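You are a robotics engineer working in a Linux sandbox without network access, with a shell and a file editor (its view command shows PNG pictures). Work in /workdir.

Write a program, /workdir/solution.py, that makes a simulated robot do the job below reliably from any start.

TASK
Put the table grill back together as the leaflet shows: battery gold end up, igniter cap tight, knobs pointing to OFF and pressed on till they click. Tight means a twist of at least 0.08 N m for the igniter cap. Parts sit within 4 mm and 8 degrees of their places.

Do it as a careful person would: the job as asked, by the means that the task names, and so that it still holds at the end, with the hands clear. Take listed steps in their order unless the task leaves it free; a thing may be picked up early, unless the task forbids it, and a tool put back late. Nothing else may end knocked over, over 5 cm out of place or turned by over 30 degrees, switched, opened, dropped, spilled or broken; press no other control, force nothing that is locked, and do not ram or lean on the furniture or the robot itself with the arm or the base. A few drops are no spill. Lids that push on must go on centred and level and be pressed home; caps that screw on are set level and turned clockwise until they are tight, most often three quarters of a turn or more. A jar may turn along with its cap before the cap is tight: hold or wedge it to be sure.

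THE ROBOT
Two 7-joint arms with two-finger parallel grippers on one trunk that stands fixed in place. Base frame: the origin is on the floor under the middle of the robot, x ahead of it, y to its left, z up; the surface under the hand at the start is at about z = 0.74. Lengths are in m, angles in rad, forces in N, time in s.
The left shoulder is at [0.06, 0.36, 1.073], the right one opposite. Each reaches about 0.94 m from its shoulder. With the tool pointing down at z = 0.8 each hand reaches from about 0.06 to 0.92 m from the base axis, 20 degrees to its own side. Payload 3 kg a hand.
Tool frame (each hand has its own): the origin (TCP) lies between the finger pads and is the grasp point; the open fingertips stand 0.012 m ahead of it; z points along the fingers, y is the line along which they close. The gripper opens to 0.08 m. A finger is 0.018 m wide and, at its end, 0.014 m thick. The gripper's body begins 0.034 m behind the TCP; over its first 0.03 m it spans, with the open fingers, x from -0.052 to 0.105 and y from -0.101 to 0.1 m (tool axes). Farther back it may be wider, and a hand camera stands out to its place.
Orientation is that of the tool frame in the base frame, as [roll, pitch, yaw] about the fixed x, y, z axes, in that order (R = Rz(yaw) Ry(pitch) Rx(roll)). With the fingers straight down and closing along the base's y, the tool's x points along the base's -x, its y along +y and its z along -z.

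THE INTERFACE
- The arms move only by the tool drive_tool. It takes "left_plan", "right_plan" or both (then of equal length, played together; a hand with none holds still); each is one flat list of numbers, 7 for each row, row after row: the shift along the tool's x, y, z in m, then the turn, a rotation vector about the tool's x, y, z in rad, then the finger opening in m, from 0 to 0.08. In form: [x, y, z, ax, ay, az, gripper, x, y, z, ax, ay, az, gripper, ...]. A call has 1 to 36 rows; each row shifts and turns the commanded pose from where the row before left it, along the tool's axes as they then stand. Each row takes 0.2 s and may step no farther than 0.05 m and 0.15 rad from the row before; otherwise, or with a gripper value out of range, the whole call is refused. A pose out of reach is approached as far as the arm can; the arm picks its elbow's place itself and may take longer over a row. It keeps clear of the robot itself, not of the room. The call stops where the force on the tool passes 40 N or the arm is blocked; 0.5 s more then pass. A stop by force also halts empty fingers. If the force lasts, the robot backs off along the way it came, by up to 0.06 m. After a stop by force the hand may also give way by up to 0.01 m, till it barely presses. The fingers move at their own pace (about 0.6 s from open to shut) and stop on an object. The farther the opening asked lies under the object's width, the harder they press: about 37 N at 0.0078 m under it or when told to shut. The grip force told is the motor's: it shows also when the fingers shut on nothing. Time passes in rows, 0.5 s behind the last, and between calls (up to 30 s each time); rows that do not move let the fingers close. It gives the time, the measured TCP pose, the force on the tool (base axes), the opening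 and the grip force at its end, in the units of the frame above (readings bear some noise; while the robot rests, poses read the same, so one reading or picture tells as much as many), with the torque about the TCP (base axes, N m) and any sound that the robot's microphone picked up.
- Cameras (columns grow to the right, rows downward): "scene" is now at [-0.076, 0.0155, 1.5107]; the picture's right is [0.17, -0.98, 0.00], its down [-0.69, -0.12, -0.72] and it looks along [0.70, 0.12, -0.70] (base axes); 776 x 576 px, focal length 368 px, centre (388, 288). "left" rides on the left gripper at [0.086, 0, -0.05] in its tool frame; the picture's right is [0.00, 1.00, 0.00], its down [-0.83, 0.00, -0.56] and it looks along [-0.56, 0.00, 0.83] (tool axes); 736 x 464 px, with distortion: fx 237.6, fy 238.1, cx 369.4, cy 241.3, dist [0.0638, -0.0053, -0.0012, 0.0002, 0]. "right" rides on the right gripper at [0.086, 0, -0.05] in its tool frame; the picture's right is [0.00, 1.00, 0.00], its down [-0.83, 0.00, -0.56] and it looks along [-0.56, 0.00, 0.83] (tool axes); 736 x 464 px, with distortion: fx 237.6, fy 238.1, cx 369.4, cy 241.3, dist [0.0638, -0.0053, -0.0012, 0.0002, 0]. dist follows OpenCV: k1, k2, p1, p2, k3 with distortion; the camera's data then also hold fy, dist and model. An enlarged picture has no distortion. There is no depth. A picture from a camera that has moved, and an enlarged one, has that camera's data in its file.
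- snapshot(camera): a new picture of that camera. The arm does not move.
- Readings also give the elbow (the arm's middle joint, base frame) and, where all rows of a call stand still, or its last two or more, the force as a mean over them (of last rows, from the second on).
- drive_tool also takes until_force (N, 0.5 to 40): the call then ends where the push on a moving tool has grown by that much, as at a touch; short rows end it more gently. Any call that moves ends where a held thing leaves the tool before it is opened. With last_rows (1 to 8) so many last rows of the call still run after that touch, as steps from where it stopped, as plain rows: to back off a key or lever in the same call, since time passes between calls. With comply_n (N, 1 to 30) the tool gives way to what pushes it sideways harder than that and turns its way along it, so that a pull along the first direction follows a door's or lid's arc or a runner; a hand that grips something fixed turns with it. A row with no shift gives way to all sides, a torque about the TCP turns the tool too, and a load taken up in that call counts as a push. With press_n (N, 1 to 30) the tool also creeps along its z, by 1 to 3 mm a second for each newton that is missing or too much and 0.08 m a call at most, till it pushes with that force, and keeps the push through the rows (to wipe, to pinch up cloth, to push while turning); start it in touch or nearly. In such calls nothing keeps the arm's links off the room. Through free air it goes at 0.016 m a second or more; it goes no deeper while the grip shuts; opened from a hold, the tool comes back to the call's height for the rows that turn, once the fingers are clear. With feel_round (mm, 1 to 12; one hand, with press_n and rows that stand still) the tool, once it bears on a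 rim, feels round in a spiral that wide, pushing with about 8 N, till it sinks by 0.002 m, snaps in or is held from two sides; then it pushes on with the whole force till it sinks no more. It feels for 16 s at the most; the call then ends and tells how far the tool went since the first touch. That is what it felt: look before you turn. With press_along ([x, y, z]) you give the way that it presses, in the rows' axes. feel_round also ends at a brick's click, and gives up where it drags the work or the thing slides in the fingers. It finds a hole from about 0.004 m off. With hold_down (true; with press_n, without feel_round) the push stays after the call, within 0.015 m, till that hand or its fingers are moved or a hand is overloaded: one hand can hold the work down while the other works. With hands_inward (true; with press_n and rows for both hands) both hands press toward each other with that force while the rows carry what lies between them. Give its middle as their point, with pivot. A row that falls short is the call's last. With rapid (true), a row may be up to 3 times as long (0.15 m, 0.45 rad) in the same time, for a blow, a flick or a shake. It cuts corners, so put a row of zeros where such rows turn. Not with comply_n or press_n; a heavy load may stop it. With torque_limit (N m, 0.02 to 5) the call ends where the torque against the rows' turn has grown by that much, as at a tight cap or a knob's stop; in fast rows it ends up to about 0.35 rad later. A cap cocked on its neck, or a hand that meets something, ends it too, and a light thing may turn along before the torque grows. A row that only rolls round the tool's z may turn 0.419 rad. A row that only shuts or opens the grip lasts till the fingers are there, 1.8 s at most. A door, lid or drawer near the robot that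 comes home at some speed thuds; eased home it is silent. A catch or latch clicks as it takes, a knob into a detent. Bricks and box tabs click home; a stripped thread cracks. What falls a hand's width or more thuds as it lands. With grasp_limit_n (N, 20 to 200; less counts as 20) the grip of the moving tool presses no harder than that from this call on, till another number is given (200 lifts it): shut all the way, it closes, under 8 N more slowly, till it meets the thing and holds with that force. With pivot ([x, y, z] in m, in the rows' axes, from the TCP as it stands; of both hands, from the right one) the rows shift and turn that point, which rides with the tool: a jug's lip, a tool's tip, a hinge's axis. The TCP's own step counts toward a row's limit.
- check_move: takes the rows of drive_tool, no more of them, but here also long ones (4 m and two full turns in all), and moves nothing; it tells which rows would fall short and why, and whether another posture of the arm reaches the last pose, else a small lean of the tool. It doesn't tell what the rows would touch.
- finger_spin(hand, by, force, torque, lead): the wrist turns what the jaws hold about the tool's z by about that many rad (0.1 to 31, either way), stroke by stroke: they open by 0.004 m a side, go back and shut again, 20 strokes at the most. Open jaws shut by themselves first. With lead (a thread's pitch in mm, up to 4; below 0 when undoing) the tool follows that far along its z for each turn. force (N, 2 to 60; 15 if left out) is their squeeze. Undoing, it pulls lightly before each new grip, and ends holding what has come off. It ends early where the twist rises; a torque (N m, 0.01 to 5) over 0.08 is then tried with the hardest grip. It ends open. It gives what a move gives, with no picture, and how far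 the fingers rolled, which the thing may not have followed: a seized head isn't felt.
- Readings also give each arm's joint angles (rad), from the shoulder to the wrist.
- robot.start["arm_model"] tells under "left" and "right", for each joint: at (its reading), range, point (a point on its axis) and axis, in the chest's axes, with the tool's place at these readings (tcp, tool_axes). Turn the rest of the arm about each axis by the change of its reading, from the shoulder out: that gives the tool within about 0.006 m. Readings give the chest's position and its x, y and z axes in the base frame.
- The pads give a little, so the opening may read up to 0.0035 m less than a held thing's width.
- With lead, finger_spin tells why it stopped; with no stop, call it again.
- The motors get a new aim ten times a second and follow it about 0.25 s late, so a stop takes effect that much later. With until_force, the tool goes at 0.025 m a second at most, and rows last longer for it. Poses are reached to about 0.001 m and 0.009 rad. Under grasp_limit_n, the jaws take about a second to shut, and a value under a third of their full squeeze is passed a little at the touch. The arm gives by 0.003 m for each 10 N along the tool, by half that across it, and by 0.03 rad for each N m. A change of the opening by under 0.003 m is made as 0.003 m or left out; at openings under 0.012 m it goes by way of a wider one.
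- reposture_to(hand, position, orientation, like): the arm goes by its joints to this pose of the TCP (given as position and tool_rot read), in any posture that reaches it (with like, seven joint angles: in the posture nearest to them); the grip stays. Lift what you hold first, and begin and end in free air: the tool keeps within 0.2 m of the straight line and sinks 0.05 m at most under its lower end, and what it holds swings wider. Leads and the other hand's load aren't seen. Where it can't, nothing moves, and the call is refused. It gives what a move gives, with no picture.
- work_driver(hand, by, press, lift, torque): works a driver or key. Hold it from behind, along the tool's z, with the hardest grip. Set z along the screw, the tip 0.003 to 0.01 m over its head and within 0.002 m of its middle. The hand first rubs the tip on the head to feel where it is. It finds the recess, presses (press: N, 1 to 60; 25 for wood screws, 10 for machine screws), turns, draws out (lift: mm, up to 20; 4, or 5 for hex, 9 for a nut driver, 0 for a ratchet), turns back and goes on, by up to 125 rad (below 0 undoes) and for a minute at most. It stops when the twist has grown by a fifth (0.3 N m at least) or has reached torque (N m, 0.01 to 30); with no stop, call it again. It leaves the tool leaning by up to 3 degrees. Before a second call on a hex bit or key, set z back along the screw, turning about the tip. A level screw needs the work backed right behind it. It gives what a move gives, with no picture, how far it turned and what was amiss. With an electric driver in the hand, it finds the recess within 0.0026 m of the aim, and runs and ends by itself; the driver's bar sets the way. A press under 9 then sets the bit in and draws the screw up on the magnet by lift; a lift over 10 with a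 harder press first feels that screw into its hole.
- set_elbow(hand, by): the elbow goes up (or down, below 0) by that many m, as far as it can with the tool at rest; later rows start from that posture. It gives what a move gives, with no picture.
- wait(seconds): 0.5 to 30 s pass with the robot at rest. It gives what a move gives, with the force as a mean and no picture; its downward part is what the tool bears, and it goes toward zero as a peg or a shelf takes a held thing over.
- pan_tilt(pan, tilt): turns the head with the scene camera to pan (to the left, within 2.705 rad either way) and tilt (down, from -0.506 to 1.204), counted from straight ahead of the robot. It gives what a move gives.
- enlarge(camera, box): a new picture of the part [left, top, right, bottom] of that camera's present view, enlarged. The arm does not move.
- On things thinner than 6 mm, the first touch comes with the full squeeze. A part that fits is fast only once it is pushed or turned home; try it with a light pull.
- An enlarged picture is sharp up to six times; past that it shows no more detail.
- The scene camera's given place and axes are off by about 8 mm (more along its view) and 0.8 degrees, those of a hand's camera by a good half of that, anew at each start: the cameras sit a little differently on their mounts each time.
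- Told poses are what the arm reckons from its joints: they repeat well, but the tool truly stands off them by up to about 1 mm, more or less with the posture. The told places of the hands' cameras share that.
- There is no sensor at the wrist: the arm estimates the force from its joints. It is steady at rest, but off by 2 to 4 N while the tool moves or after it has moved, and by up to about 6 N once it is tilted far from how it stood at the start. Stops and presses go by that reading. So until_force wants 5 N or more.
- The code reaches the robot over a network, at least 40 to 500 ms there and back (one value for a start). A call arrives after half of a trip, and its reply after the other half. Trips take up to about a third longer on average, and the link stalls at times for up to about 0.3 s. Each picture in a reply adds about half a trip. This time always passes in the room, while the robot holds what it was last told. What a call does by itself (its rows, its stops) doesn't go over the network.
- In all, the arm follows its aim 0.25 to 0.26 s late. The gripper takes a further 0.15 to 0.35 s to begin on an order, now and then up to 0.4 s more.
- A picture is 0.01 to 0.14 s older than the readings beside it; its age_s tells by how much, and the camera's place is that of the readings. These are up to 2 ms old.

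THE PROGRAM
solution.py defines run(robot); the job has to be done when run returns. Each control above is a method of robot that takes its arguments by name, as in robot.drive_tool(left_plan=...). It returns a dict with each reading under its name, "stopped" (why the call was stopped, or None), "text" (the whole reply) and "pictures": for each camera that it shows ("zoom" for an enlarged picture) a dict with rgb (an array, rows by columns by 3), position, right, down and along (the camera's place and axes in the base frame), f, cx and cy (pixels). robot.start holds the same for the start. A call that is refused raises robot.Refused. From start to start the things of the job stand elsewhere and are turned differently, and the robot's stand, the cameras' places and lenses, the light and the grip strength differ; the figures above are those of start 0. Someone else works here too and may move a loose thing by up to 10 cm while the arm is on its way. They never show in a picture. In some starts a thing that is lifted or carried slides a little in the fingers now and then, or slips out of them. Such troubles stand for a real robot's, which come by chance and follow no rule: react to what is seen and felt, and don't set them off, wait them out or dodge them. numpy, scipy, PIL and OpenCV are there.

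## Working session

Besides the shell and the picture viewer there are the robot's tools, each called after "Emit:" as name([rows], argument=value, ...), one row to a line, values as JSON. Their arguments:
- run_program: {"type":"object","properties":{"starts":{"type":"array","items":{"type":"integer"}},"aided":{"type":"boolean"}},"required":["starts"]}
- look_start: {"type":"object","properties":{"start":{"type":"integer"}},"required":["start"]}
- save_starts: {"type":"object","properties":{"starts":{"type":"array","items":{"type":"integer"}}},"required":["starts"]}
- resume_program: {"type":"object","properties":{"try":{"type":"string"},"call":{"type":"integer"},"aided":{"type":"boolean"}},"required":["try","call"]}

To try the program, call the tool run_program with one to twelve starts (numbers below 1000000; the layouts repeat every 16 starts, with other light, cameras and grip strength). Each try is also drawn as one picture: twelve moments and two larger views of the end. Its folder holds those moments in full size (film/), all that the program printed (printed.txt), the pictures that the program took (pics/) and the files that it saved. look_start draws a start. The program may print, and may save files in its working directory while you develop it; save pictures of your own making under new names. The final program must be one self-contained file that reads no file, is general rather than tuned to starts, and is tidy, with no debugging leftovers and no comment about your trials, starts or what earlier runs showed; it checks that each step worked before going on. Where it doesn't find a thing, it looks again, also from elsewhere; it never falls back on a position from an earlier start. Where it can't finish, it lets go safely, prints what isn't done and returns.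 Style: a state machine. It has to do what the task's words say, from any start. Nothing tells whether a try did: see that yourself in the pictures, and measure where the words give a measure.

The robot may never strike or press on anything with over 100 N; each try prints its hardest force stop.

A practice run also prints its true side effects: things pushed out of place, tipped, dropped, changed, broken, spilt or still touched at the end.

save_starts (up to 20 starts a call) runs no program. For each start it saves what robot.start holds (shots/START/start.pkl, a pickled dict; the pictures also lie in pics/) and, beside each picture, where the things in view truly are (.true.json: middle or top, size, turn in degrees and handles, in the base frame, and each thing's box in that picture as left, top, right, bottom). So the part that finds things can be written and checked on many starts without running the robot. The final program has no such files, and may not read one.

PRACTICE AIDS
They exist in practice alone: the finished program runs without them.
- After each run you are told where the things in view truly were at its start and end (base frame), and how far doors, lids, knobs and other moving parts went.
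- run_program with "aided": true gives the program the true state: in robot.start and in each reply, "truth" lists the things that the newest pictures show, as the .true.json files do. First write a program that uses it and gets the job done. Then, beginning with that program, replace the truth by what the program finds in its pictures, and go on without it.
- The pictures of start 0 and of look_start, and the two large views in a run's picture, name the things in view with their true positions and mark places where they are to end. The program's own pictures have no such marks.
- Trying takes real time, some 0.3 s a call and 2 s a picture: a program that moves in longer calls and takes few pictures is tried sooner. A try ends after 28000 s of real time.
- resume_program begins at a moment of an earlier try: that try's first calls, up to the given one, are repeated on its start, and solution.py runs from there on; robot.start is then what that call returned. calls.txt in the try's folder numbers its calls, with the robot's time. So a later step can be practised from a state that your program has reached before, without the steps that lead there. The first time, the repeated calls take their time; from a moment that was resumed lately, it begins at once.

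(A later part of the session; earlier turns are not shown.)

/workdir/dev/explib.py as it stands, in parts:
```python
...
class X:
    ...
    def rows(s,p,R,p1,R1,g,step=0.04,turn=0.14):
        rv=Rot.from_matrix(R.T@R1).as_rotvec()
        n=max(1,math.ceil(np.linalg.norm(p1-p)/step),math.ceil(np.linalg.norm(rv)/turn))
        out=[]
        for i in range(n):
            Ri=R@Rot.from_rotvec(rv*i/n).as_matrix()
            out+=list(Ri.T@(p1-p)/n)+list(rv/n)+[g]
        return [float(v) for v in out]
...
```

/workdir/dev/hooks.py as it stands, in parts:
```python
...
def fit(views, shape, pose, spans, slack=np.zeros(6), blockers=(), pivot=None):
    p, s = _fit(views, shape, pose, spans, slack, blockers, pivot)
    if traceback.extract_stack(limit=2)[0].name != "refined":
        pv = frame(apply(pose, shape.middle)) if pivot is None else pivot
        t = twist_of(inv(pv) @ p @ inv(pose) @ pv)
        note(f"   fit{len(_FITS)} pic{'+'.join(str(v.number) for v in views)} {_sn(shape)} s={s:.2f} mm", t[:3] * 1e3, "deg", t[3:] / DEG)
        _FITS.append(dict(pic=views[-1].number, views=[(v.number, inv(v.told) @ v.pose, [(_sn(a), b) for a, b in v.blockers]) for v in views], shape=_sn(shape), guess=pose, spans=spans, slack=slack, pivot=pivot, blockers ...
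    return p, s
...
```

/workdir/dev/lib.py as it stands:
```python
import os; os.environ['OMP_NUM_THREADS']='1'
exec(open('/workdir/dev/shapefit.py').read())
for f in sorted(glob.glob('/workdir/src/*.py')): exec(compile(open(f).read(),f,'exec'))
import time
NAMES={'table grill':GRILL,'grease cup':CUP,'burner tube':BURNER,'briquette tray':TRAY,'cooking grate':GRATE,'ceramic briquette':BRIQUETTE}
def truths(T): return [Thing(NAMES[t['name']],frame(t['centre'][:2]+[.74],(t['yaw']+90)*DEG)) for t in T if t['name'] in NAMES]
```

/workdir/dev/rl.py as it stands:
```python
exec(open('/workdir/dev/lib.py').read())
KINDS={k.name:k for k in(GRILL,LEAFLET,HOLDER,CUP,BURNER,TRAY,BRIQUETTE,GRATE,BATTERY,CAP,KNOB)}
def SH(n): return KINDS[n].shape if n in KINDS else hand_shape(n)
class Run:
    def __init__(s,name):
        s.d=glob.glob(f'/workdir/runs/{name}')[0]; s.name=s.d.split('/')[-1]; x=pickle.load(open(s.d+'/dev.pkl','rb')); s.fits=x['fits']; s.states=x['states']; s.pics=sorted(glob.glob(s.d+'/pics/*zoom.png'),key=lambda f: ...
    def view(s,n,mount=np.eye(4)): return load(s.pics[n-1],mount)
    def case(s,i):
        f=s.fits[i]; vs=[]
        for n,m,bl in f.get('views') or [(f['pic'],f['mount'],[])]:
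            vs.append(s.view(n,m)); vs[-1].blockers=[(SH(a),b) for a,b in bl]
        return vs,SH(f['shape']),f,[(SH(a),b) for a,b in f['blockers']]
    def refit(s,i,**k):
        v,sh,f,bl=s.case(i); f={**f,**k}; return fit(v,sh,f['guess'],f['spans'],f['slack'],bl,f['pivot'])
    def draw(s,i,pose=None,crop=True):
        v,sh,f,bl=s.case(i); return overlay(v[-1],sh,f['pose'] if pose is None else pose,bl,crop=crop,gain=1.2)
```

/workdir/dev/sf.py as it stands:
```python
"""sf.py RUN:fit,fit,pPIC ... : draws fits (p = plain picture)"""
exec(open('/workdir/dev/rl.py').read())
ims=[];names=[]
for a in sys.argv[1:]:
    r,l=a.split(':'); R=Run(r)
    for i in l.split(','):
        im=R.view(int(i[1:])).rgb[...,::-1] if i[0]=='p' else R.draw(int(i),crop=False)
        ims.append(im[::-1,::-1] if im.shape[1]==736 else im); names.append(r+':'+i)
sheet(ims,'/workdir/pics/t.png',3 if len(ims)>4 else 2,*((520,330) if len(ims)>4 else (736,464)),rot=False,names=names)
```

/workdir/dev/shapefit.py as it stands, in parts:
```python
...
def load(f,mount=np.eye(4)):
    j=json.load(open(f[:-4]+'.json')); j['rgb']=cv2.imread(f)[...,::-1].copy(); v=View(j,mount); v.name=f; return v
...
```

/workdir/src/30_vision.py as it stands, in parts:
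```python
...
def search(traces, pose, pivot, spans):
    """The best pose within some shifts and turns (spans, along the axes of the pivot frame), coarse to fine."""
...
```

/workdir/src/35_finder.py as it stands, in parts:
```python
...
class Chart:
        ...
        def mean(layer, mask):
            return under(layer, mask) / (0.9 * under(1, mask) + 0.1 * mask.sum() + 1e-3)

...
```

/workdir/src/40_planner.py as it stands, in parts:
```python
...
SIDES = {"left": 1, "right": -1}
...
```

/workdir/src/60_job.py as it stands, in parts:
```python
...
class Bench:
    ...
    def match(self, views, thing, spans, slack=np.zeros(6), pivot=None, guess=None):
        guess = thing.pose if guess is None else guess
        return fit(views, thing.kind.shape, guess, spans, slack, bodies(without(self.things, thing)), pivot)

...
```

View /workdir/pics/t.png

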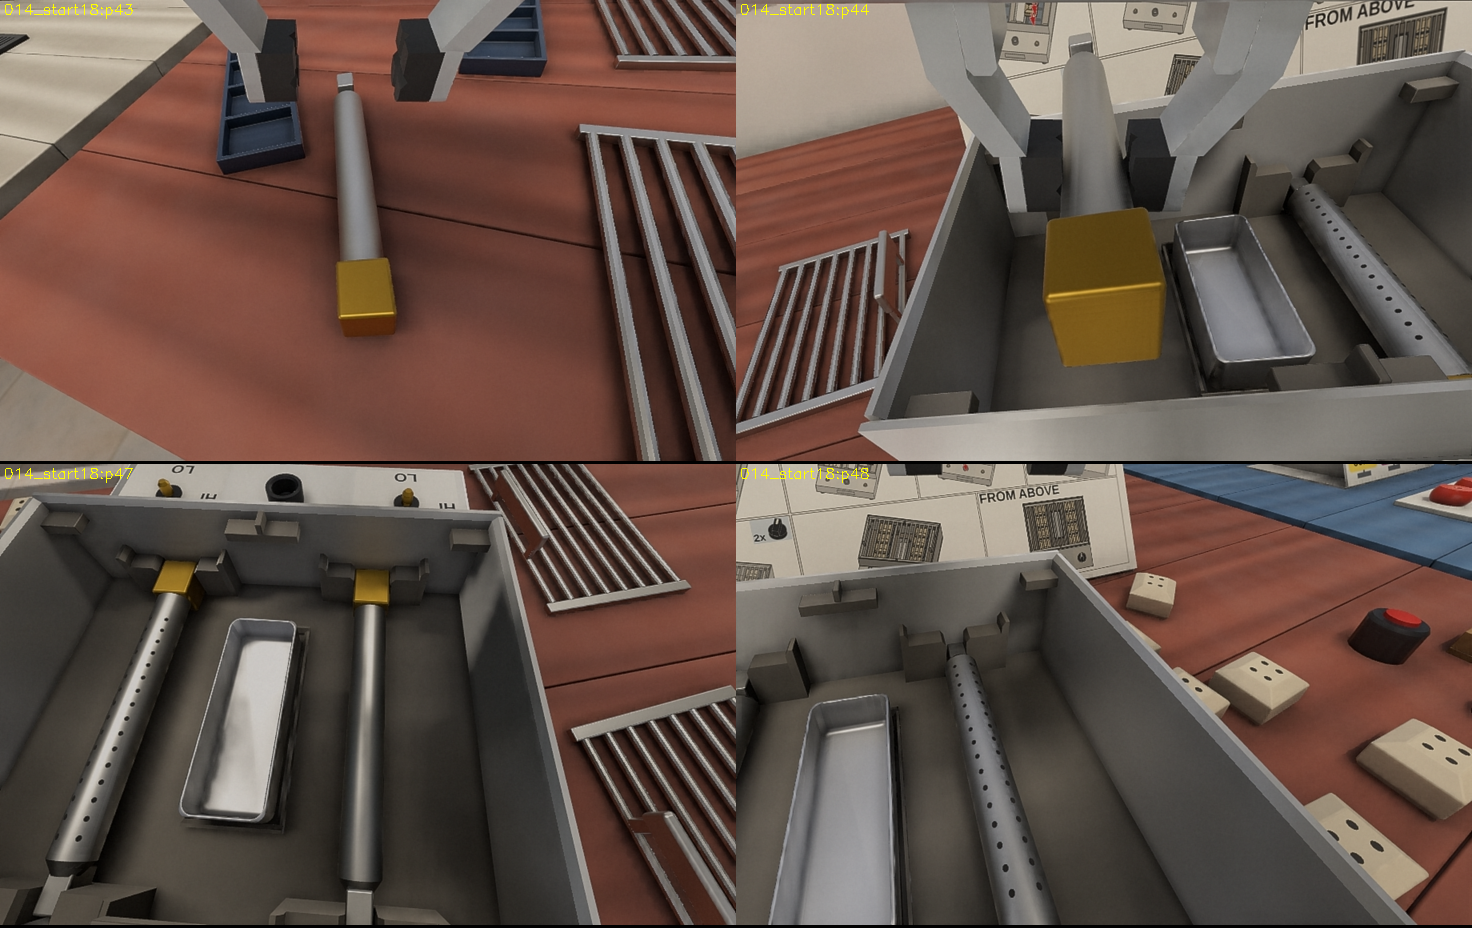

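```bash
cd /workdir && for k in 19 31; do python3 dev/lg.py "014_start$k" | grep -B1 '  !' | grep -v '^--' | cut -c1-200; done; grep -h "held thing left" runs/01[34]*/log.txt | cut -c1-130 | sed 's/F \[.*\]//'
```

```text
183 briq l w41 l15 r0 x-9  up2 cpu 3 |AP .82
   ! c191 t414 l 15 z=137.5 w=0 F [0.4 -1.7 -1.6] e1.21 j3=0.3 stopped in row 4 (left hand): the held thing left the tool; the commanded pose is now the measured one | stopped in row 4 (left hand): th
   ! TROUBLE the briquette has not arrived |SU .86
199 briq r w41 l15 r0 x-9  up0 RELAY cpu 3 |AP .82
   ! c206 t455 r 4 z=59.1 w=0 F [-0.8 -1.0 1.2] e1.12 j3=2.4 stopped in row 4 (right hand): the held thing left the tool; the commanded pose is now the measured one | stopped in row 4 (right hand): th
   ! TROUBLE the briquette has not come along |SU .85
214 briq r w41 l15 r0 x-1  up0 RELAY cpu 3 |AP .73 |CA .85
   ! c226 t508 r 10 uf z=34.9 w=39.8 F [-1.9 -0.8 0.3] e1.23 j3=2.5 stopped in row 7 (right hand): the force on the tool changed by as much as was asked; the commanded pose now lies on the row's line,
   ! TROUBLE something is in the way under the briquette |CA .97 x1.1 z3.7 P1.6 |CH .82 |SU .86
259 briq l w41 l5 r0 x-8  up2 cpu 1 |AP .89
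   ! c266 t603 l 10 uf z=32.2 w=53.4 F [-0.2 -0.3 -0.1] e1.16 j3=0.3 stopped in row 8 (left hand): the force on the tool changed by as much as was asked; the commanded pose now lies on the row's line,
   ! TROUBLE something is in the way beside the briquette |SU .85
325 briq l w41 l-0 r0 x8  up2 cpu 1 |AP .80
   ! c331 t760 l 10 uf z=36.3 w=52.6 F [-0.7 -1.5 -0.1] e1.16 j3=0.2 stopped in row 6 (left hand): the force on the tool changed by as much as was asked; the commanded pose now lies on the row's line,
   ! TROUBLE something is in the way beside the briquette |SU .86
339 briq l w41 l-5 r0 x8  up2 cpu 1 |AP .81
   ! c344 t799 l 10 uf z=36.3 w=52.6 F [0.8 -0.4 -0.3] e1.16 j3=0.2 stopped in row 7 (left hand): the force on the tool changed by as much as was asked; the commanded pose now lies on the row's line, 
   ! TROUBLE something is in the way beside the briquette
309 briq r w50 l35 r0 x-2  up0 RELAY cpu 1 |AP .93
   ! c320 t652 r 10 uf z=29.0 w=39.8 F [3.5 0.9 -0.3] e1.15 j3=1.0 stopped in row 10 (right hand): the force on the tool changed by as much as was asked; the commanded pose now lies on the row's line,
   ! TROUBLE something is in the way under the briquette
   ! c324 t662 r 10 uf z=29.1 w=39.8 F [0.2 0.7 0.4] e1.10 j3=0.7 stopped in row 10 (right hand): the force on the tool changed by as much as was asked; the commanded pose now lies on the row's line, 
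   ! TROUBLE something is in the way under the briquette
   ! c328 t671 r 10 uf z=29.3 w=39.8 F [0.5 1.0 -0.7] e1.19 j3=0.7 stopped in row 10 (right hand): the force on the tool changed by as much as was asked; the commanded pose now lies on the row's line,
539 knob l w11 l-0 r0 x0  up0 cpu 0 |AP .93 z5
   ! c547 t1215 l 4 z=127.4 w=11.3 F [-0.2 -1.3 -0.3] e1.28 j3=0.1 | heard: pop |CA .96 x1.1 |AI .83 z-5.3 |CH .90 |CH .90
  c250 t458 r 5  z=59.4 w=22.3  Tz=-0.01 stopped in row 5 (right hand): the held thing left the tool; the comman
  c69 t137 r 4  z=62.7 w=29.6  Tz=0.16 stopped in row 4 (right hand): the held thing left the tool; the commande
  c149 t292 l 4  z=60.7 w=0.0  Tz=-0.09 stopped in row 4 (left hand): the held thing left the tool; the commande
  c61 t122 l 5  z=58.0 w=0.0  e1.26 j3=0.1 stopped in row 5 (left hand): the held thing left the tool; the comma
  c78 t157 l 17  z=134.2 w=0.0  e1.30 j3=0.1 stopped in row 4 (left hand): the held thing left the tool; the com
  c191 t414 l 15  z=137.5 w=0.0  e1.21 j3=0.3 stopped in row 4 (left hand): the held thing left the tool; the co
  c206 t455 r 4  z=59.1 w=0.0  e1.12 j3=2.4 stopped in row 4 (right hand): the held thing left the tool; the com
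  c335 t659 l 4  z=59.6 w=29.9  e1.20 j3=0.2 stopped in row 4 (left hand): the held thing left the tool; the comman
  c386 t783 l 5  z=63.1 w=0.0  e1.29 j3=0.1 stopped in row 5 (left hand): the held thing left the tool; the comm
  c57 t127 r 5  z=62.6 w=18.6  e1.10 j3=-0.0 stopped in row 5 (right hand): the held thing left the tool; the co
  c486 t1059 l 25  z=146.1 w=0.0  e1.27 j3=0.7 stopped in row 4 (left hand): the held thing left the tool; the c
  c524 t1140 r 5  z=95.3 w=0.0  e1.20 j3=0.1 stopped in row 5 (right hand): the held thing left the tool; the co
```

```bash
cd /workdir && python3 dev/lg.py 014_start19 214 232 | grep -v '^ c[0-9]* .* [lr] 1 ' | cut -c1-150; python3 dev/lg.py 014_start19 259 266 | cut -c1-150;  python3 dev/lg.py 014_start31 309 333 | grep -v "^[A-Z]" | cut -c1-130
```

```text
CHOOSE after call 214
 MOVE briquette r w41 l15 r0 x-1 (0.820,-0.100 h-22 c0.4)->(0.654,-0.122 h90 c0) up0 RELAY cpu 3
APPROACH after call 214
 c215 t486 r 21 z=85.4 w=53.4 F [-0.7 -0.5 1.2] e1.12 j3=2.3 err [-0.7 0.3 -0.9] [-4.0 4.0 2.]
 fit88 pic64 briquette s=0.73 mm [-0.2 -0.6 0.1] deg [0 0 -0.4]
GRASP after call 217
 c218 t490 r 10 uf z=41.5 w=53.4 F [-0.5 -0.5 2.2] e1.10 j3=2.4 err [0.2 0.3 0.1] [6.0 -6.0 1.]
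 c219 t494 r 11 uf z=21.0 w=53.4 F [-0.3 -0.9 1.7] e1.08 j3=2.4 err [0.1 0 -0.4] [-1.0 0 0.]
 c221 t497 r 4 z=60.7 w=39.8 F [-1.4 -1.5 -0.1] e1.11 j3=2.3 err [-0.2 0 -0.3] [0 0 0.]
CARRY after call 221
 c222 t502 r 19 z=54.9 w=39.8 F [-1.2 -0.5 -0.5] e1.24 j3=2.5 err [0.2 0.6 0.5] [-2.0 3.0 -2.]
 fit89 pic65 briquette s=0.85 mm [0.2 0.3 -0.8] deg [0.1 0.2 0.4]
LAY_DOWN after call 224
 c225 t506 r 4 uf z=40.8 w=39.8 F [-1.2 -0.7 0.6] e1.23 j3=2.5 err [-0.5 -0.7 0 ] [3.0 3.0 4.]
 c226 t508 r 10 uf z=34.9 w=39.8 F [-1.9 -0.8 0.3] e1.23 j3=2.5 stopped in row 7 (right hand): the force on the tool changed by as much as was asked; 
 TROUBLE something is in the way under the briquette
RECOVER after call 226
CARRY after call 227
 c228 t513 r 12 z=54.0 w=39.8 F [-2.0 -1.4 1.0 ] e1.27 j3=2.3 err [-1.4 -0.1 0.2] [-4.0 2.0 -2.]
 fit90 pic66 briquette s=0.97 mm [1.1 0 3.7] deg [-0.1 1.6 -0.3]
LAY_DOWN after call 230
 c231 t517 r 3 uf z=44.7 w=39.8 F [-1.4 -2.3 1.5] e1.26 j3=2.3 err [0.2 0.1 -0.2] [9.0 2.0 -1.]
 c232 t520 r 10 uf z=25.8 w=39.8 F [-1.1 -1.6 0.7] e1.25 j3=2.3 err [0.4 -0.5 0.4] [-1.0 2.0 1.]

CHOOSE after call 259
 MOVE briquette l w41 l5 r0 x-8 (0.652,-0.113 h-75 c0)->(0.820,0.220 h8 c0.6) up2 cpu 1
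APPROACH after call 259
 c260 t585 r set_elbow {'hand': 'right', 'by': 0791888291929779} z=86.6 w=45.2 F [-1.0 -0.5 0.7] e1.28 j3=2.8
 c261 t590 r 18 z=408.7 w=45.2 F [-1.1 -0.4 0.9] e1.35 j3=2.3 err [-1.1 -1.1 -1.5] [-2.0 3.0 -4.]
 c262 t596 l 23 z=84.6 w=53.4 F [0 -0.4 0.1] e1.19 j3=0.3 err [-1.2 0.2 -0.5] [3.0 -1.0 2.]
 fit100 pic77 briquette s=0.89 mm [0.5 -0.6 0.8] deg [0 0 0.2]
 fit101 pic77 knob s=0.92 mm [-0.1 -0.8 0.2] deg [0 0 -0.2]
GRASP after call 264
 c265 t601 l 10 uf z=39.7 w=53.4 F [-0.3 -1.4 -0.8] e1.16 j3=0.3 err [0.1 -0.4 -1.2] [3.0 -1.0 -1.]
 c266 t603 l 10 uf z=32.2 w=53.4 F [-0.2 -0.3 -0.1] e1.16 j3=0.3 stopped in row 8 (left hand): the force on the tool changed by as much as was asked; 
 TROUBLE something is in the way beside the briquette
RECOVER after call 266

 MOVE briquette r w50 l35 r0 x-2 (0.872,087 h53 c2.5)->(0.597,-0.141 h155 c0) up0 RELAY cpu 1
 c310 t626 l 18 z=412.0 w=46.8 F [1.3 -0.7 0.5] e1.39 j3=-0.2 err [-0.2 -1.2 2.5] [6.0 0 1.]
 c311 t632 r 22 z=84.6 w=62.0 F [0.3 0.9 -2.5] e1.10 j3=0.6 err [-0.8 -0.9 -2.7] [-6.0 1.0 1.]
 fit123 pic76 briquette s=0.93 mm [-0.9 0.7 -0.1] deg [0 0 -0.1]
 fit124 pic76 grate s=0.57 mm [0.6 -0.1 -0.3] deg [0 0 0.2]
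 c314 t636 r 10 uf z=42.7 w=62.0 F [0.4 1.8 -0.7] e1.07 j3=0.6 err [-0.5 -0.1 0.4] [3.0 4.0 3.]
 c315 t639 r 11 uf z=22.6 w=62.0 F [-0.7 1.5 -1.0 ] e1.05 j3=0.6 err [-0.1 0 0.3] [3.0 4.0 3.]
 c316 t641 r 1 {'grasp_limit_n': 200} z=22.6 w=47.6 F [-0.9 1.4 -1.0 ] e1.05 j3=0.6
 c317 t643 r 5 z=62.1 w=47.6 F [1.3 -0.9 -5.6] e1.08 j3=0.6 err [-0.2 0.1 -0.5] [1.0 1.0 1.]
 c318 t647 r 17 z=55.9 w=39.8 F [2.4 1.8 0.5] e1.16 j3=1.0 err [-0.1 1.6 0.6] [-1.0 -5.0 -5.]
 c319 t649 r 4 uf z=41.1 w=39.8 F [2.4 0.2 -0.8] e1.16 j3=1.0 err [0 0.1 -1.2] [-2.0 -5.0 -6.]
 c320 t652 r 10 uf z=29.0 w=39.8 F [3.5 0.9 -0.3] e1.15 j3=1.0 stopped in row 10 (right hand): the force on the tool changed by as
 TROUBLE something is in the way under the briquette
 c322 t658 r 17 z=53.7 w=39.8 F [-0.1 -1.0 -1.1] e1.12 j3=0.7 err [-0.4 0.7 -1.6] [2.0 7.0 1.]
 c323 t659 r 4 uf z=42.5 w=39.8 F [0.1 -1.0 -0.5] e1.11 j3=0.7 err [-0.4 0 0.2] [-4.0 -3.0 1.]
 c324 t662 r 10 uf z=29.1 w=39.8 F [0.2 0.7 0.4] e1.10 j3=0.7 stopped in row 10 (right hand): the force on the tool changed by as 
 TROUBLE something is in the way under the briquette
 c326 t667 r 12 z=56.5 w=39.8 F [0.9 0.1 -2.9] e1.21 j3=0.8 err [-0.2 0.1 1.2] [-3.0 6.0 -1.]
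 c327 t669 r 4 uf z=41.4 w=39.8 F [0.9 -0.3 -1.7] e1.20 j3=0.8 err [-0.2 0.8 -0.9] [-2.0 -2.0 -0.]
 c328 t671 r 10 uf z=29.3 w=39.8 F [0.5 1.0 -0.7] e1.19 j3=0.7 stopped in row 10 (right hand): the force on the tool changed by as
 c329 t673 r 1 z=29.3 w=62.0 F [0.6 1.3 -1.0 ] e1.19 j3=0.7
 c330 t674 r 5 z=93.3 w=62.0 F [2.0 -1.3 -2.9] e1.23 j3=0.8 err [0 -0.2 -1.0 ] [0 0 0.]
 fit125 pic77 briquette s=0.35 mm [-0.2 -5.4 -0.2] deg [0 0 3.7]
 fit126 pic77 briquette s=0.92 mm [-1.2 -1.7 0 ] deg [0 0 19.6]
 c333 t680 r 16 z=410.9 w=62.0 F [2.1 2.0 -2.3] e1.36 j3=0.8 err [0.9 -1.2 1.0 ] [5.0 4.0 4.]
 fit127 pic78 grill s=0.86 mm [0.2 0.1 -0.2] deg [0 0 -0.4]
 missing [] [] cpu 6
```

```bash
cd /workdir && grep -h "missing" runs/014_start{19,21,29,30}/log.txt | cut -c1-250; for k in 21 29 30; do grep -B3 "missing \['" runs/014_start$k/log.txt | grep -o "pic[0-9]*" | tr '\n' ' '; echo; done
```

```text
  missing [] [] cpu 10
  missing ['briquette'] [('briquette', 0.64, 0.71, 0.53, [0.711, -0.128]), ('briquette', 0.44, 0.71, 0.53, [0.711, -0.128]), ('briquette', 0.4, 0.71, 0.53, [0.711, -0.128]), ('briquette', 0.32, 0.71, 0.53, [0.711, -0.128]), ('briquette', 0.26, 0.71, 
  missing ['briquette'] [('briquette', 0.66, 0.71, 0.54, [0.711, -0.128]), ('briquette', 0.44, 0.71, 0.54, [0.711, -0.128]), ('briquette', 0.41, 0.71, 0.54, [0.711, -0.128]), ('briquette', 0.35, 0.71, 0.54, [0.711, -0.128]), ('briquette', 0.26, 0.71,
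  missing ['briquette', 'briquette', 'igniter cap'] [('briquette', 0.84, 0.75, 0.53, [0.712, -0.128]), ('briquette', 0.54, 0.8, 0.53, [0.712, -0.128]), ('briquette', 0.45, 0.8, 0.53, [0.712, -0.128]), ('briquette', 0.39, 0.8, 0.53, [0.712, -0.128]), 
  missing ['briquette'] [('briquette', 0.6, 0.7, 0.52, [0.713, -0.129]), ('briquette', 0.4, 0.7, 0.52, [0.713, -0.129]), ('briquette', 0.4, 0.7, 0.52, [0.713, -0.129]), ('briquette', 0.3, 0.7, 0.52, [0.713, -0.129]), ('briquette', 0.26, 0.7, 0.52, [0
  missing ['briquette', 'igniter cap'] [('briquette', 0.82, 0.78, 0.54, [0.714, -0.129]), ('briquette', 0.5, 0.78, 0.54, [0.714, -0.129]), ('briquette', 0.49, 0.78, 0.54, [0.714, -0.129]), ('briquette', 0.38, 0.78, 0.54, [0.714, -0.129]), ('briquette
  missing [] [('tray', 0.44, 0.43, 0.88, [0.794, 0.564])] cpu 11
  missing ['battery holder', 'battery', 'igniter cap', 'knob'] [('leaflet', 0.86, 0.6, 0.42, [0.71, -0.209]), ('knob', 0.48, 0.54, 0.61, [0.749, -0.232]), ('knob', 0.48, 0.53, 0.63, [0.749, -0.232]), ('knob', 0.2, 0.53, 0.63, [0.749, -0.232])] cpu 29
  missing ['battery holder', 'battery', 'igniter cap'] [('leaflet', 0.86, 0.61, 0.41, [0.707, -0.213])] cpu 21
  missing ['battery holder', 'battery', 'igniter cap'] [('leaflet', 0.85, 0.6, 0.37, [0.709, -0.22])] cpu 4
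  missing ['battery holder', 'battery', 'igniter cap'] [('leaflet', 0.85, 0.6, 0.35, [0.709, -0.22])] cpu 4
  missing ['battery holder', 'battery', 'igniter cap'] [('leaflet', 0.85, 0.6, 0.34, [0.71, -0.22])] cpu 4
  missing ['briquette'] [('briquette', 0.22, 0.37, 0.82, [0.711, -0.09]), ('tray', 0.38, 0.52, 0.75, [0.836, 0.585])] cpu 12
  missing ['briquette'] [('grease cup', 0.76, 0.58, 0.53, [0.942, -0.237]), ('grease cup', 0.59, 0.34, 0.63, [0.788, -0.052]), ('grease cup', 0.39, 0.58, 0.55, [0.94, -0.236]), ('briquette', 0.21, 0.37, 0.81, [0.711, -0.09]), ('tray', 0.37, 0.52, 0.7
  missing ['grate', 'grate'] [] cpu 6
  missing ['grate', 'grate'] [] cpu 3
  missing [] [] cpu 4
  missing [] [] cpu 4
  missing [] [('briquette', 0.77, 0.6, 0.85, [0.887, 0.069]), ('briquette', 0.66, 0.64, 0.83, [0.762, 0.064]), ('briquette', 0.5, 0.57, 0.74, [0.628, 0.045]), ('grate', 0.32, 0.73, 0.87, [0.614, 0.397]), ('tray', 0.93, 0.89, 0.91, [0.736, 0.678])] cp
  missing [] [('briquette', 0.77, 0.61, 0.88, [0.887, 0.069]), ('briquette', 0.7, 0.66, 0.76, [0.761, 0.064]), ('briquette', 0.48, 0.57, 0.73, [0.628, 0.045]), ('grate', 0.32, 0.73, 0.86, [0.614, 0.397])] cpu 9
  missing [] [('briquette', 0.72, 0.7, 0.87, [0.888, 0.069]), ('grate', 0.32, 0.72, 0.88, [0.614, 0.397]), ('grate', 0.22, 0.55, 0.93, [0.733, 0.518])] cpu 8
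  missing ['grate', 'grate'] [] cpu 12
  missing ['grate'] [] cpu 8
  missing [] [('grate', 0.23, 0.55, 0.9, [0.733, 0.518])] cpu 5
pic79 pic95 pic114 pic120 pic126 
pic10 pic11 pic21 pic60 pic107 
pic111 pic129 
```

```bash
cd /workdir && for k in 19 21 29 30; do grep -B1 "missing \[" runs/014_start$k/log.txt | grep -o "pic[0-9]*" | tr '\n' ' '; echo; done; python3 dev/sf.py 014_start19:p77,p81 014_start29:p13,p110 014_start30:p113,p115
```

```text
pic11 pic51 pic58 pic68 pic78 pic95 
pic11 pic79 pic95 pic114 pic120 pic126 
pic11 pic21 pic60 pic107 pic112 pic129 
pic11 pic49 pic91 pic111 pic129 pic141 
```

View /workdir/pics/t.png

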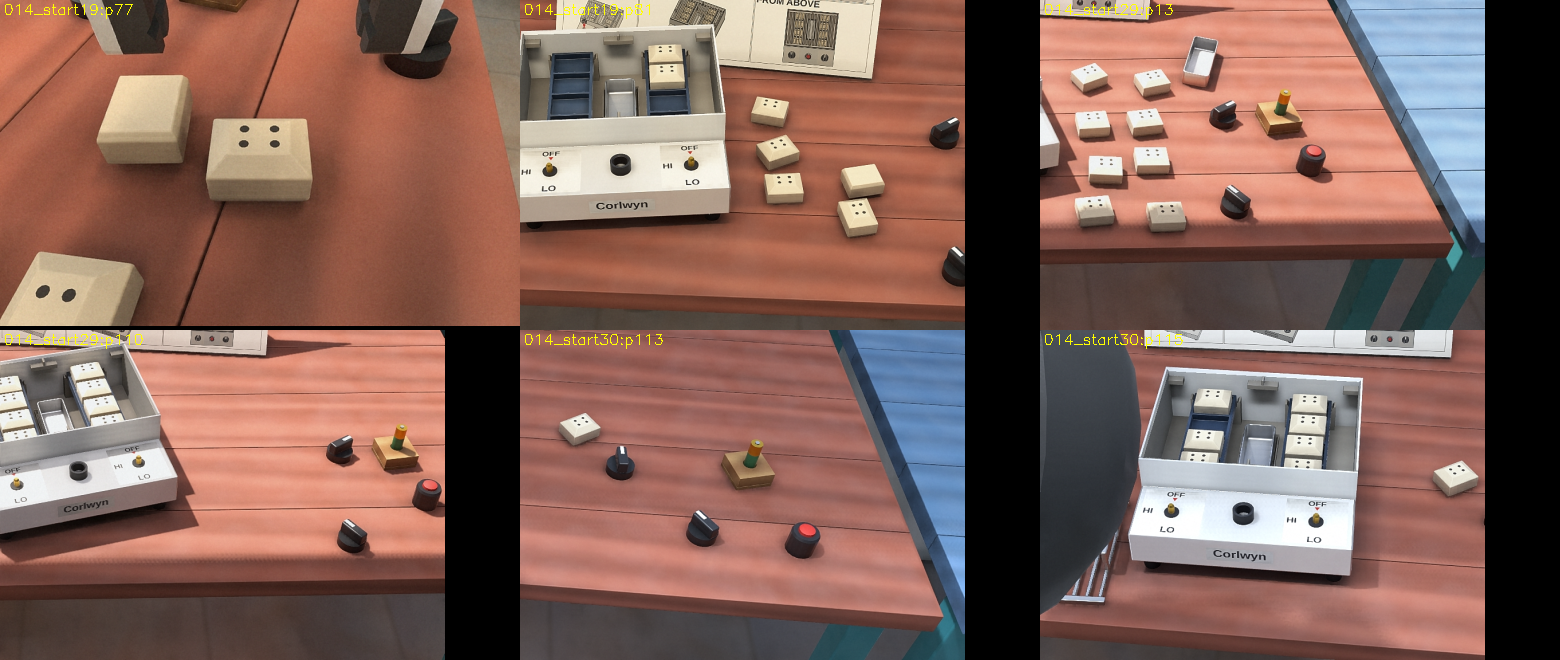

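```bash
cd /workdir && cat > dev/t_post.py <<'EOF'
exec(open('/workdir/dev/lib.py').read())
np.set_printoptions(precision=1,suppress=True,linewidth=200)
for d in sorted(glob.glob(f'/workdir/runs/{sys.argv[1]}')):
    C=pickle.load(open(d+'/dev.pkl','rb'))['calls']; o=d[-7:]
    for h in SIDES:
        J=np.array([c[2][h+'_joint angles'] for c in C]); P=np.array([c[2][h+'_position'] for c in C]); E=np.array([c[2][h+'_elbow'] for c in C])
        home=np.linalg.norm(P-[.45,.52*SIDES[h],1.15],axis=1)<.03; first=home&~np.r_[False,home[:-1]]
        o+=f" | {h[0]} j3 {J[:,2].min():.1f}..{J[:,2].max():.1f} j5 {J[:,4].min():.1f}..{J[:,4].max():.1f} emin {E[:,2].min():.2f} home j3 "+' '.join(f'{x:.1f}' for x in J[first,2])
    print(o,'elbow calls',sum(c[1]=='set_elbow' for c in C))
print(J[first][:3],E[first][:3])
EOF
python3 dev/t_post.py '014*'; python3 -c "
import pickle; s=pickle.load(open('shots/0/start.pkl','rb')); print([ (j['range']) for j in s['arm_model']['left']['joints']] if 'joints' in s['arm_model']['left'] else s['arm_model']['left'])"
```

```text
start17 | l j3 -0.4..0.9 j5 -0.9..0.1 emin 1.11 home j3 -0.2 0.2 0.3 0.1 0.1 0.1 0.3 -0.4 -0.1 | r j3 -0.3..0.6 j5 -0.6..0.2 emin 1.07 home j3 -0.3 0.1 -0.3 0.1 0.0 -0.2 0.3 0.3 -0.1 elbow calls 0
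start18 | l j3 -0.4..0.6 j5 -1.1..0.2 emin 1.07 home j3 -0.4 0.0 -0.0 -0.0 0.0 -0.1 0.0 -0.0 0.3 | r j3 -0.3..0.9 j5 -1.1..0.4 emin 1.08 home j3 -0.2 0.2 -0.2 0.6 -0.1 -0.1 0.4 -0.3 0.3 elbow calls 1
start19 | l j3 -0.2..0.8 j5 -0.7..0.1 emin 1.06 home j3 -0.2 0.2 -0.1 -0.1 -0.2 -0.2 -0.2 | r j3 -0.2..2.8 j5 -0.6..1.5 emin 1.08 home j3 -0.2 0.2 2.3 0.7 0.9 2.3 0.9 elbow calls 1
start21 | l j3 -0.5..0.7 j5 -0.6..0.2 emin 1.09 home j3 -0.3 0.2 -0.1 -0.4 -0.5 -0.2 -0.2 -0.1 0.1 | r j3 -0.3..2.4 j5 -0.5..1.5 emin 1.07 home j3 -0.3 0.1 -0.2 -0.3 0.2 0.8 0.9 elbow calls 0
start22 | l j3 -0.4..0.9 j5 -1.0..0.2 emin 1.09 home j3 -0.3 0.1 -0.1 -0.2 0.0 0.2 -0.4 | r j3 -0.5..0.6 j5 -0.7..1.1 emin 1.05 home j3 -0.2 0.1 0.0 -0.4 -0.4 -0.3 -0.5 0.1 elbow calls 1
start24 | l j3 -2.4..0.9 j5 -0.8..1.0 emin 1.08 home j3 -0.3 0.2 -0.7 -0.8 -2.4 -0.6 -0.7 -0.3 | r j3 -0.3..2.7 j5 -1.5..1.2 emin 1.05 home j3 -0.3 0.1 0.4 0.2 0.0 -0.3 -0.3 0.1 2.2 0.8 2.3 elbow calls 6
start25 | l j3 -0.2..1.0 j5 -1.3..0.3 emin 1.10 home j3 -0.2 0.2 0.3 0.2 0.2 0.2 0.3 0.6 | r j3 -0.7..0.5 j5 -0.6..0.6 emin 1.06 home j3 -0.3 0.1 -0.2 -0.6 -0.5 -0.6 -0.4 elbow calls 0
start26 | l j3 -0.4..1.0 j5 -1.2..0.3 emin 1.07 home j3 -0.2 0.2 -0.2 0.0 0.4 -0.1 -0.4 -0.3 | r j3 -0.3..0.5 j5 -0.6..0.1 emin 1.11 home j3 -0.3 0.0 0.2 0.2 0.2 0.2 -0.0 elbow calls 2
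start28 | l j3 -0.8..1.0 j5 -0.9..0.9 emin 1.12 home j3 -0.2 0.2 -0.6 -0.6 -0.6 -0.8 -0.7 -0.5 -0.4 | r j3 -0.4..2.7 j5 -1.5..1.3 emin 1.03 home j3 -0.3 0.1 -0.2 -0.3 -0.4 0.1 0.2 2.2 0.8 0.8 elbow calls 4
start29 | l j3 -0.3..1.1 j5 -1.4..0.3 emin 1.06 home j3 -0.3 0.1 0.2 0.3 0.5 0.3 0.6 0.5 -0.1 | r j3 -0.7..0.5 j5 -1.1..1.0 emin 1.04 home j3 -0.2 0.1 0.0 -0.2 -0.3 -0.2 -0.7 -0.1 -0.1 elbow calls 1
start30 | l j3 -0.4..2.7 j5 -0.9..1.0 emin 1.07 home j3 -0.2 0.2 0.0 -0.1 -0.2 -0.0 0.8 0.8 0.4 0.5 -0.4 0.1 | r j3 -0.6..0.6 j5 -0.6..0.7 emin 1.07 home j3 -0.2 0.2 0.1 0.1 -0.1 -0.5 -0.6 -0.2 -0.2 -0.5 elbow calls 1
start31 | l j3 -0.4..0.7 j5 -0.7..0.4 emin 1.08 home j3 -0.3 0.1 -0.1 -0.2 -0.2 -0.3 -0.3 | r j3 -0.3..2.7 j5 -0.6..1.2 emin 1.05 home j3 -0.3 0.1 -0.1 0.1 0.3 0.8 0.9 2.3 elbow calls 3
[[-0.1 -0.5 -0.3  2.3 -0.1  1.3 -0.3]
 [-0.5 -0.4  0.1  2.3  0.1  1.3 -0.4]
 [-0.3 -0.4 -0.1  2.3 -0.   1.3 -0.4]] [[-0.  -0.4  1.4]
 [ 0.  -0.3  1.4]
 [ 0.  -0.3  1.4]]
{'at': [0.04887, -0.14294, 0.06109, 2.22844, 0.0103, 1.05558, 0.1042], 'range': [[-2.86234, 2.86234], [-1.72788, 1.72788], [-2.86234, 2.86234], [0.10472, 3.03687], [-2.86234, 2.86234], [-0.57596, 3.12414], [-3.64774, 2.07694]], 'point': [[0.06, 0.36, 0.0], [0.06, 0.36, 0.0], [0.015, 0.3622, 0.3128], [0.0962, 0.3532, 0.3245], [0.4689, 0.3133, 0.2072], [0.4689, 0.3133, 0.2072], [0.5564, 0.3041, 0.1002]], 'axis': [[0.0, 0.0, -1.0], [0.0488, 0.9988, 0.0], [0.1423, -0.007, -0.9898], [0.1091, 0.994, 0.0087], [-0.8656, 0.0907, 0.4925], [0.1041, 0.9946, -0.0003], [-0.0002, 0.0003, 1.0]], 'slides': [False, False, False, False, False, False, False], 'tcp': [0.5565, 0.3041, 0.0002], 'tool_axes': [[-1.0, 0.0, -0.0002], [0.0, 1.0, -0.0003], [0.0002, -0.0003, -1.0]]}
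```

```bash
cd /workdir && cat > /tmp/p.py <<'EOF'
exec(open('/workdir/dev/lib.py').read())
np.set_printoptions(precision=2,suppress=True,linewidth=200)
for k,h in ((19,'right'),(21,'right'),(24,'left'),(24,'right'),(28,'right'),(30,'left'),(31,'right')):
    C=pickle.load(open(f'runs/014_start{k}/dev.pkl','rb'))['calls']; last=None; rows=[]
    for n,c,r in C:
        j=np.array(r[h+'_joint angles'])
        if last is None or np.abs(j-last).max()>.3 or c=='set_elbow': rows.append((n,c[:5],j,np.array(r[h+'_position']),round(r[h+'_elbow'][2],2))); last=j
    i=[a for a,r in enumerate(rows) if abs(r[2][2])>1.4][0]; print(k,h)
    for r in rows[i-2:i+2]: print('  ',*r)
EOF
python3 /tmp/p.py
```

```text
19 right
   35 drive [ 0.03  1.09  0.23  1.11 -0.42  0.63  0.42] [ 0.88 -0.22  0.83] 1.15
   42 drive [-0.74  0.99  0.91  1.89 -0.61  0.73 -1.41] [ 0.66 -0.24  0.79] 1.2
   51 drive [-2.46  0.72  2.3   2.28 -0.52  1.42  0.08] [ 0.45 -0.52  1.15] 1.35
   200 drive [-2.35 -1.17  2.43  1.18  0.71  0.8   0.17] [ 0.82 -0.1   0.83] 1.14
21 right
   285 drive [-0.42  0.93  0.81  1.8  -0.33  0.89 -1.89] [ 0.62 -0.12  0.79] 1.22
   294 drive [-1.42 -0.69  0.82  2.28  0.49  1.4  -0.82] [ 0.45 -0.52  1.15] 1.35
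   314 drive [-2.47 -1.25  2.4   1.01  1.37  1.09 -1.61] [ 0.83 -0.07  0.83] 1.12
   321 drive [-2.15 -0.9   2.3   1.79  1.09  1.35 -2.81] [ 0.59 -0.14  0.79] 1.23
24 left
   305 drive [ 1.09  0.73 -0.39  1.86 -0.14  0.25 -2.27] [ 0.59 -0.09  0.83] 1.26
   312 drive [ 0.68  1.12 -0.75  0.99  0.73  1.69  0.07] [0.71 0.14 0.87] 1.16
   323 drive [ 1.89  0.61 -2.43  2.29  0.39  1.34 -0.73] [0.45 0.52 1.15] 1.37
   341 drive [ 1.35  1.19 -0.91  1.24  0.93  1.05  0.12] [ 0.61 -0.17  0.82] 1.14
24 right
   409 drive [-0.7   0.9   0.91  1.9  -1.04  0.63  0.26] [ 0.7  -0.24  0.83] 1.23
   412 drive [ 0.66  1.3   0.58  0.9  -1.46  0.93  1.61] [0.61 0.28 0.81] 1.09
   421 drive [-2.17  1.    2.18  2.25 -0.76  1.6   0.29] [ 0.45 -0.52  1.15] 1.28
   428 set_e [-2.71  0.58  2.46  2.3  -0.36  1.33 -0.07] [ 0.45 -0.52  1.15] 1.37
28 right
   358 drive [-0.5   0.85  0.79  1.91 -1.27  0.5   0.94] [ 0.69 -0.17  0.82] 1.24
   361 drive [ 0.67  1.36  0.63  0.82 -1.48  0.95  1.56] [0.61 0.29 0.81] 1.08
   370 drive [-2.11  1.05  2.17  2.24 -0.8   1.65  0.32] [ 0.45 -0.52  1.15] 1.27
   377 set_e [-2.76  0.55  2.5   2.29 -0.33  1.32 -0.1 ] [ 0.45 -0.52  1.15] 1.38
30 left
   426 drive [-1.17  1.08  0.84  1.84 -0.32  0.17 -0.97] [0.73 0.57 0.81] 1.18
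   435 drive [-1.4  -0.68  0.8   2.29  0.48  1.38 -0.81] [0.45 0.52 1.15] 1.36
   459 drive [-2.02 -1.07  2.34  1.37  0.82  1.05 -1.15] [ 0.68 -0.02  0.82] 1.17
   466 drive [-2.32 -1.13  2.12  1.41  1.    1.16 -0.24] [0.77 0.28 0.85] 1.17
31 right
   326 drive [-0.83  0.96  0.77  1.95 -0.19  0.19 -1.06] [ 0.73 -0.36  0.8 ] 1.21
   333 drive [-1.35 -0.63  0.77  2.28  0.43  1.37 -0.78] [ 0.45 -0.52  1.15] 1.36
   340 drive [-2.53 -1.09  2.37  1.29  0.3   1.33 -0.96] [ 0.73 -0.36  0.83] 1.17
   347 drive [-2.17 -1.28  2.52  0.86  0.3   0.69 -2.47] [0.76 0.15 0.86] 1.1
```

```bash
cd /workdir && cat > dev/t_stat.py <<'EOF'
"""t_stat.py RUNS: statistics of the first fit of each state and kind"""
import sys,re,glob,collections,numpy as np
np.set_printoptions(precision=1,suppress=True,linewidth=200)
S=collections.defaultdict(list)
for d in sorted(glob.glob(f'/workdir/runs/{sys.argv[1]}')):
    for l in open(d+'/log.txt'):
        if m:=re.match(r'([A-Z_]+) after',l): s=m[1]; seen=set()
        if m:=re.match(r' +fit(\d+) pic(\S+) (.*?) s=(\S+) mm \[(.*?)\] deg \[(.*?)\]',l):
            key=(s+('+' if s=='APPROACH' and seen else '')+('2' if '+' in m[2] else ''),m[3])
            if m[3] not in seen or s=='APPROACH': S[key].append((float(m[4])*100,*map(float,(m[5]+' '+m[6]).split()),d[-2:]+':'+m[1]))
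            seen.add(m[3])
for k,v in sorted(S.items()):
    if re.search(sys.argv[2],k[0]):
        a=np.array([x[:7] for x in v]); o=np.argsort(a[:,0])[:3]
        print(k[0][:12],k[1][:9],len(v),f'sup {a[:,0].mean():.0f}',' '.join(f'{a[i,0]:.0f}({v[i][7]})' for i in o),'mean',a[:,1:4].mean(0),'sd',a[:,1:4].std(0),'maxz',np.abs(a[:,3]).max())
EOF
python3 dev/t_stat.py '014*' 'APP|AIM|CHECK_SEAT|REVIEW|CARRY'
```

```text
AIM grill 217 sup 82 66(30:194) 68(18:83) 69(30:118) mean [0.2 0.1 0.3] sd [0.7 0.5 0.8] maxz 5.3
AIM tray 94 sup 89 60(29:120) 69(24:127) 70(21:107) mean [-0.  -0.   0.1] sd [0.4 0.2 0.3] maxz 0.8
APPROACH battery 10 sup 93 82(29:223) 91(18:211) 92(28:196) mean [ 0.7 -0.  -0.1] sd [0.9 0.4 0.3] maxz 0.6
APPROACH briquette 151 sup 82 8(26:114) 28(30:75) 65(29:123) mean [-0.1 -0.3 -0.2] sd [2.  1.  0.6] maxz 1.8
APPROACH burner 26 sup 89 74(31:26) 80(30:43) 81(17:27) mean [-0.2  0.5 -0.6] sd [1.2 0.8 1.1] maxz 4.2
APPROACH grate 49 sup 86 73(29:200) 73(28:185) 75(29:196) mean [ 0.1  0.4 -0.4] sd [0.8 0.6 0.6] maxz 1.9
APPROACH grease cu 22 sup 91 84(28:16) 84(29:24) 85(24:35) mean [ 0.4 -0.2  0.2] sd [1.2 0.7 0.7] maxz 2.0
APPROACH igniter c 12 sup 93 90(17:180) 90(18:219) 90(22:188) mean [ 0.7 -0.6 -0.4] sd [1.3 0.4 0.8] maxz 1.9
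APPROACH knob 20 sup 95 89(25:195) 90(24:237) 92(31:201) mean [-0.2 -0.  -0.3] sd [0.9 0.8 1.4] maxz 5.0
APPROACH tray 24 sup 93 90(26:60) 90(22:60) 90(31:45) mean [-0.5  0.2 -0.4] sd [1.  1.  0.7] maxz 1.6
APPROACH+ battery 8 sup 70 0(19:20) 0(30:147) 89(24:17) mean [ 0.8 -0.3 -0. ] sd [1.  0.3 0.3] maxz 0.6
APPROACH+ battery h 26 sup 87 0(30:126) 0(30:148) 83(17:18) mean [ 0.5 -0.3  0. ] sd [1.  0.5 0.4] maxz 1.2
APPROACH+ briquette 136 sup 77 0(24:36) 0(30:129) 0(30:127) mean [ 0.1  0.1 -0.1] sd [0.9 0.8 0.3] maxz 0.9
APPROACH+ burner 11 sup 89 81(29:45) 83(24:44) 85(26:33) mean [-0.2  0.8 -0.4] sd [0.7 0.6 0.2] maxz 0.7
APPROACH+ grate 15 sup 54 0(17:131) 0(21:120) 0(22:114) mean [ 0.2  0.2 -0.2] sd [0.5 0.4 0.3] maxz 1.0
APPROACH+ igniter c 7 sup 95 92(19:111) 92(29:94) 93(25:23) mean [ 0.3 -0.8 -0.4] sd [0.9 0.6 0.5] maxz 1.2
APPROACH+ knob 80 sup 91 0(30:128) 0(30:149) 79(29:225) mean [ 0.7 -0.4 -0.4] sd [1.2 0.9 0.4] maxz 1.5
APPROACH+ tray 20 sup 87 78(29:44) 79(22:39) 81(25:38) mean [-0.   0.8 -0.4] sd [1.2 0.8 0.5] maxz 1.2
CARRY battery 10 sup 98 95(24:227) 95(22:184) 97(17:172) mean [-0.7 -0.1  0.6] sd [0.6 0.3 0.6] maxz 1.4
CARRY briquette 135 sup 89 57(24:96) 69(24:172) 76(29:155) mean [-0.2 -0.1  0.1] sd [0.9 0.4 0.8] maxz 3.7
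CARRY burner 24 sup 90 81(21:32) 85(24:45) 85(28:30) mean [ 0.   0.1 -0.2] sd [0.4 0.3 0.7] maxz 2.2
CARRY grate 44 sup 78 69(22:158) 69(24:214) 71(18:144) mean [ 0.1 -0.1 -0.1] sd [0.7 0.3 0.7] maxz 2.1
CARRY grease cu 21 sup 91 76(24:37) 78(22:23) 79(26:28) mean [-0.4 -0.1  0.5] sd [1.3 0.2 1. ] maxz 3.1
CARRY igniter c 12 sup 97 92(22:191) 95(18:220) 96(26:197) mean [-0.2  0.   0.1] sd [0.4 0.3 0.8] maxz 1.7
CARRY knob 20 sup 94 85(26:203) 89(24:239) 90(28:211) mean [-0.1  0.   0.6] sd [0.6 0.4 0.6] maxz 2.1
CARRY tray 24 sup 89 82(24:76) 83(31:52) 84(24:71) mean [-0.4 -0.   0.4] sd [0.5 0.3 0.6] maxz 1.9
CHECK_SEAT battery 9 sup 97 93(18:218) 94(30:213) 96(17:175) mean [-0.2  0.2 -0.1] sd [0.4 0.3 0.2] maxz 0.4
CHECK_SEAT briquette 92 sup 87 67(29:143) 70(29:171) 71(18:121) mean [0.1 0.1 0.1] sd [0.5 0.5 0.4] maxz 1.2
CHECK_SEAT burner 24 sup 75 60(24:59) 66(24:48) 66(26:37) mean [-0.3 -0.1 -0.3] sd [0.3 0.8 0.2] maxz 0.8
CHECK_SEAT grate 22 sup 82 74(22:162) 75(31:167) 75(29:216) mean [ 0.1 -0.1 -0.4] sd [0.6 0.3 0.3] maxz 1.1
CHECK_SEAT grease cu 13 sup 88 77(24:24) 77(31:23) 81(24:40) mean [0.4 0.3 0. ] sd [0.6 0.5 0.6] maxz 1.8
CHECK_SEAT grill 241 sup 85 62(24:209) 62(31:211) 65(24:217) mean [-0.  -0.  -0.1] sd [0.3 0.5 0.5] maxz 5.8
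CHECK_SEAT igniter c 9 sup 91 88(28:208) 88(25:188) 89(26:200) mean [ 0.3  0.3 -0.2] sd [0.1 0.1 0.2] maxz 0.5
CHECK_SEAT knob 19 sup 91 78(18:235) 83(31:205) 84(24:247) mean [ 0.3  0.1 -0.2] sd [0.4 0.2 0.3] maxz 0.9
CHECK_SEAT tray 24 sup 93 87(24:79) 88(17:63) 88(22:59) mean [-0.4  0.1 -0.1] sd [0.4 0.5 0.2] maxz 0.5
CHECK_SEAT2 briquette 9 sup 83 71(29:147) 74(30:170) 77(31:154) mean [-0.6  0.2  0.3] sd [0.7 0.6 0.3] maxz 1.1
CHECK_SEAT2 burner 14 sup 73 64(21:39) 65(24:52) 65(24:63) mean [-0.2 -0.2 -0.3] sd [0.4 0.5 0.2] maxz 0.6
CHECK_SEAT2 grease cu 2 sup 70 66(24:32) 74(24:28) mean [2.6 0.3 1. ] sd [0.  0.1 0.2] maxz 1.2
CHECK_SEAT2 knob 4 sup 59 50(31:216) 58(31:212) 62(26:217) mean [-0.  -0.3 -0.6] sd [0.5 0.5 0.5] maxz 1.2
REVIEW briquette 19 sup 81 60(30:166) 70(21:147) 72(18:174) mean [-0.8  0.1  0.1] sd [0.5 0.4 0.3] maxz 1.0
REVIEW burner 12 sup 82 75(17:42) 76(18:57) 78(29:67) mean [-0.   0.1 -0. ] sd [0.4 0.2 0.2] maxz 0.6
REVIEW grate 11 sup 80 74(18:208) 75(22:178) 76(31:180) mean [-0.1  0.2  0.1] sd [0.3 0.3 0.4] maxz 0.7
REVIEW grill 63 sup 85 69(22:177) 70(24:250) 73(24:221) mean [ 0.1 -0.   0.3] sd [0.6 0.8 1.1] maxz 6.0
REVIEW knob 9 sup 79 63(26:214) 67(31:209) 73(18:239) mean [-0.5 -1.  -0.3] sd [0.4 1.3 0.3] maxz 1.0
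REVIEW tray 12 sup 90 79(19:59) 81(28:59) 84(22:66) mean [-0.1  0.  -0.2] sd [0.3 0.1 0.3] maxz 0.9
```

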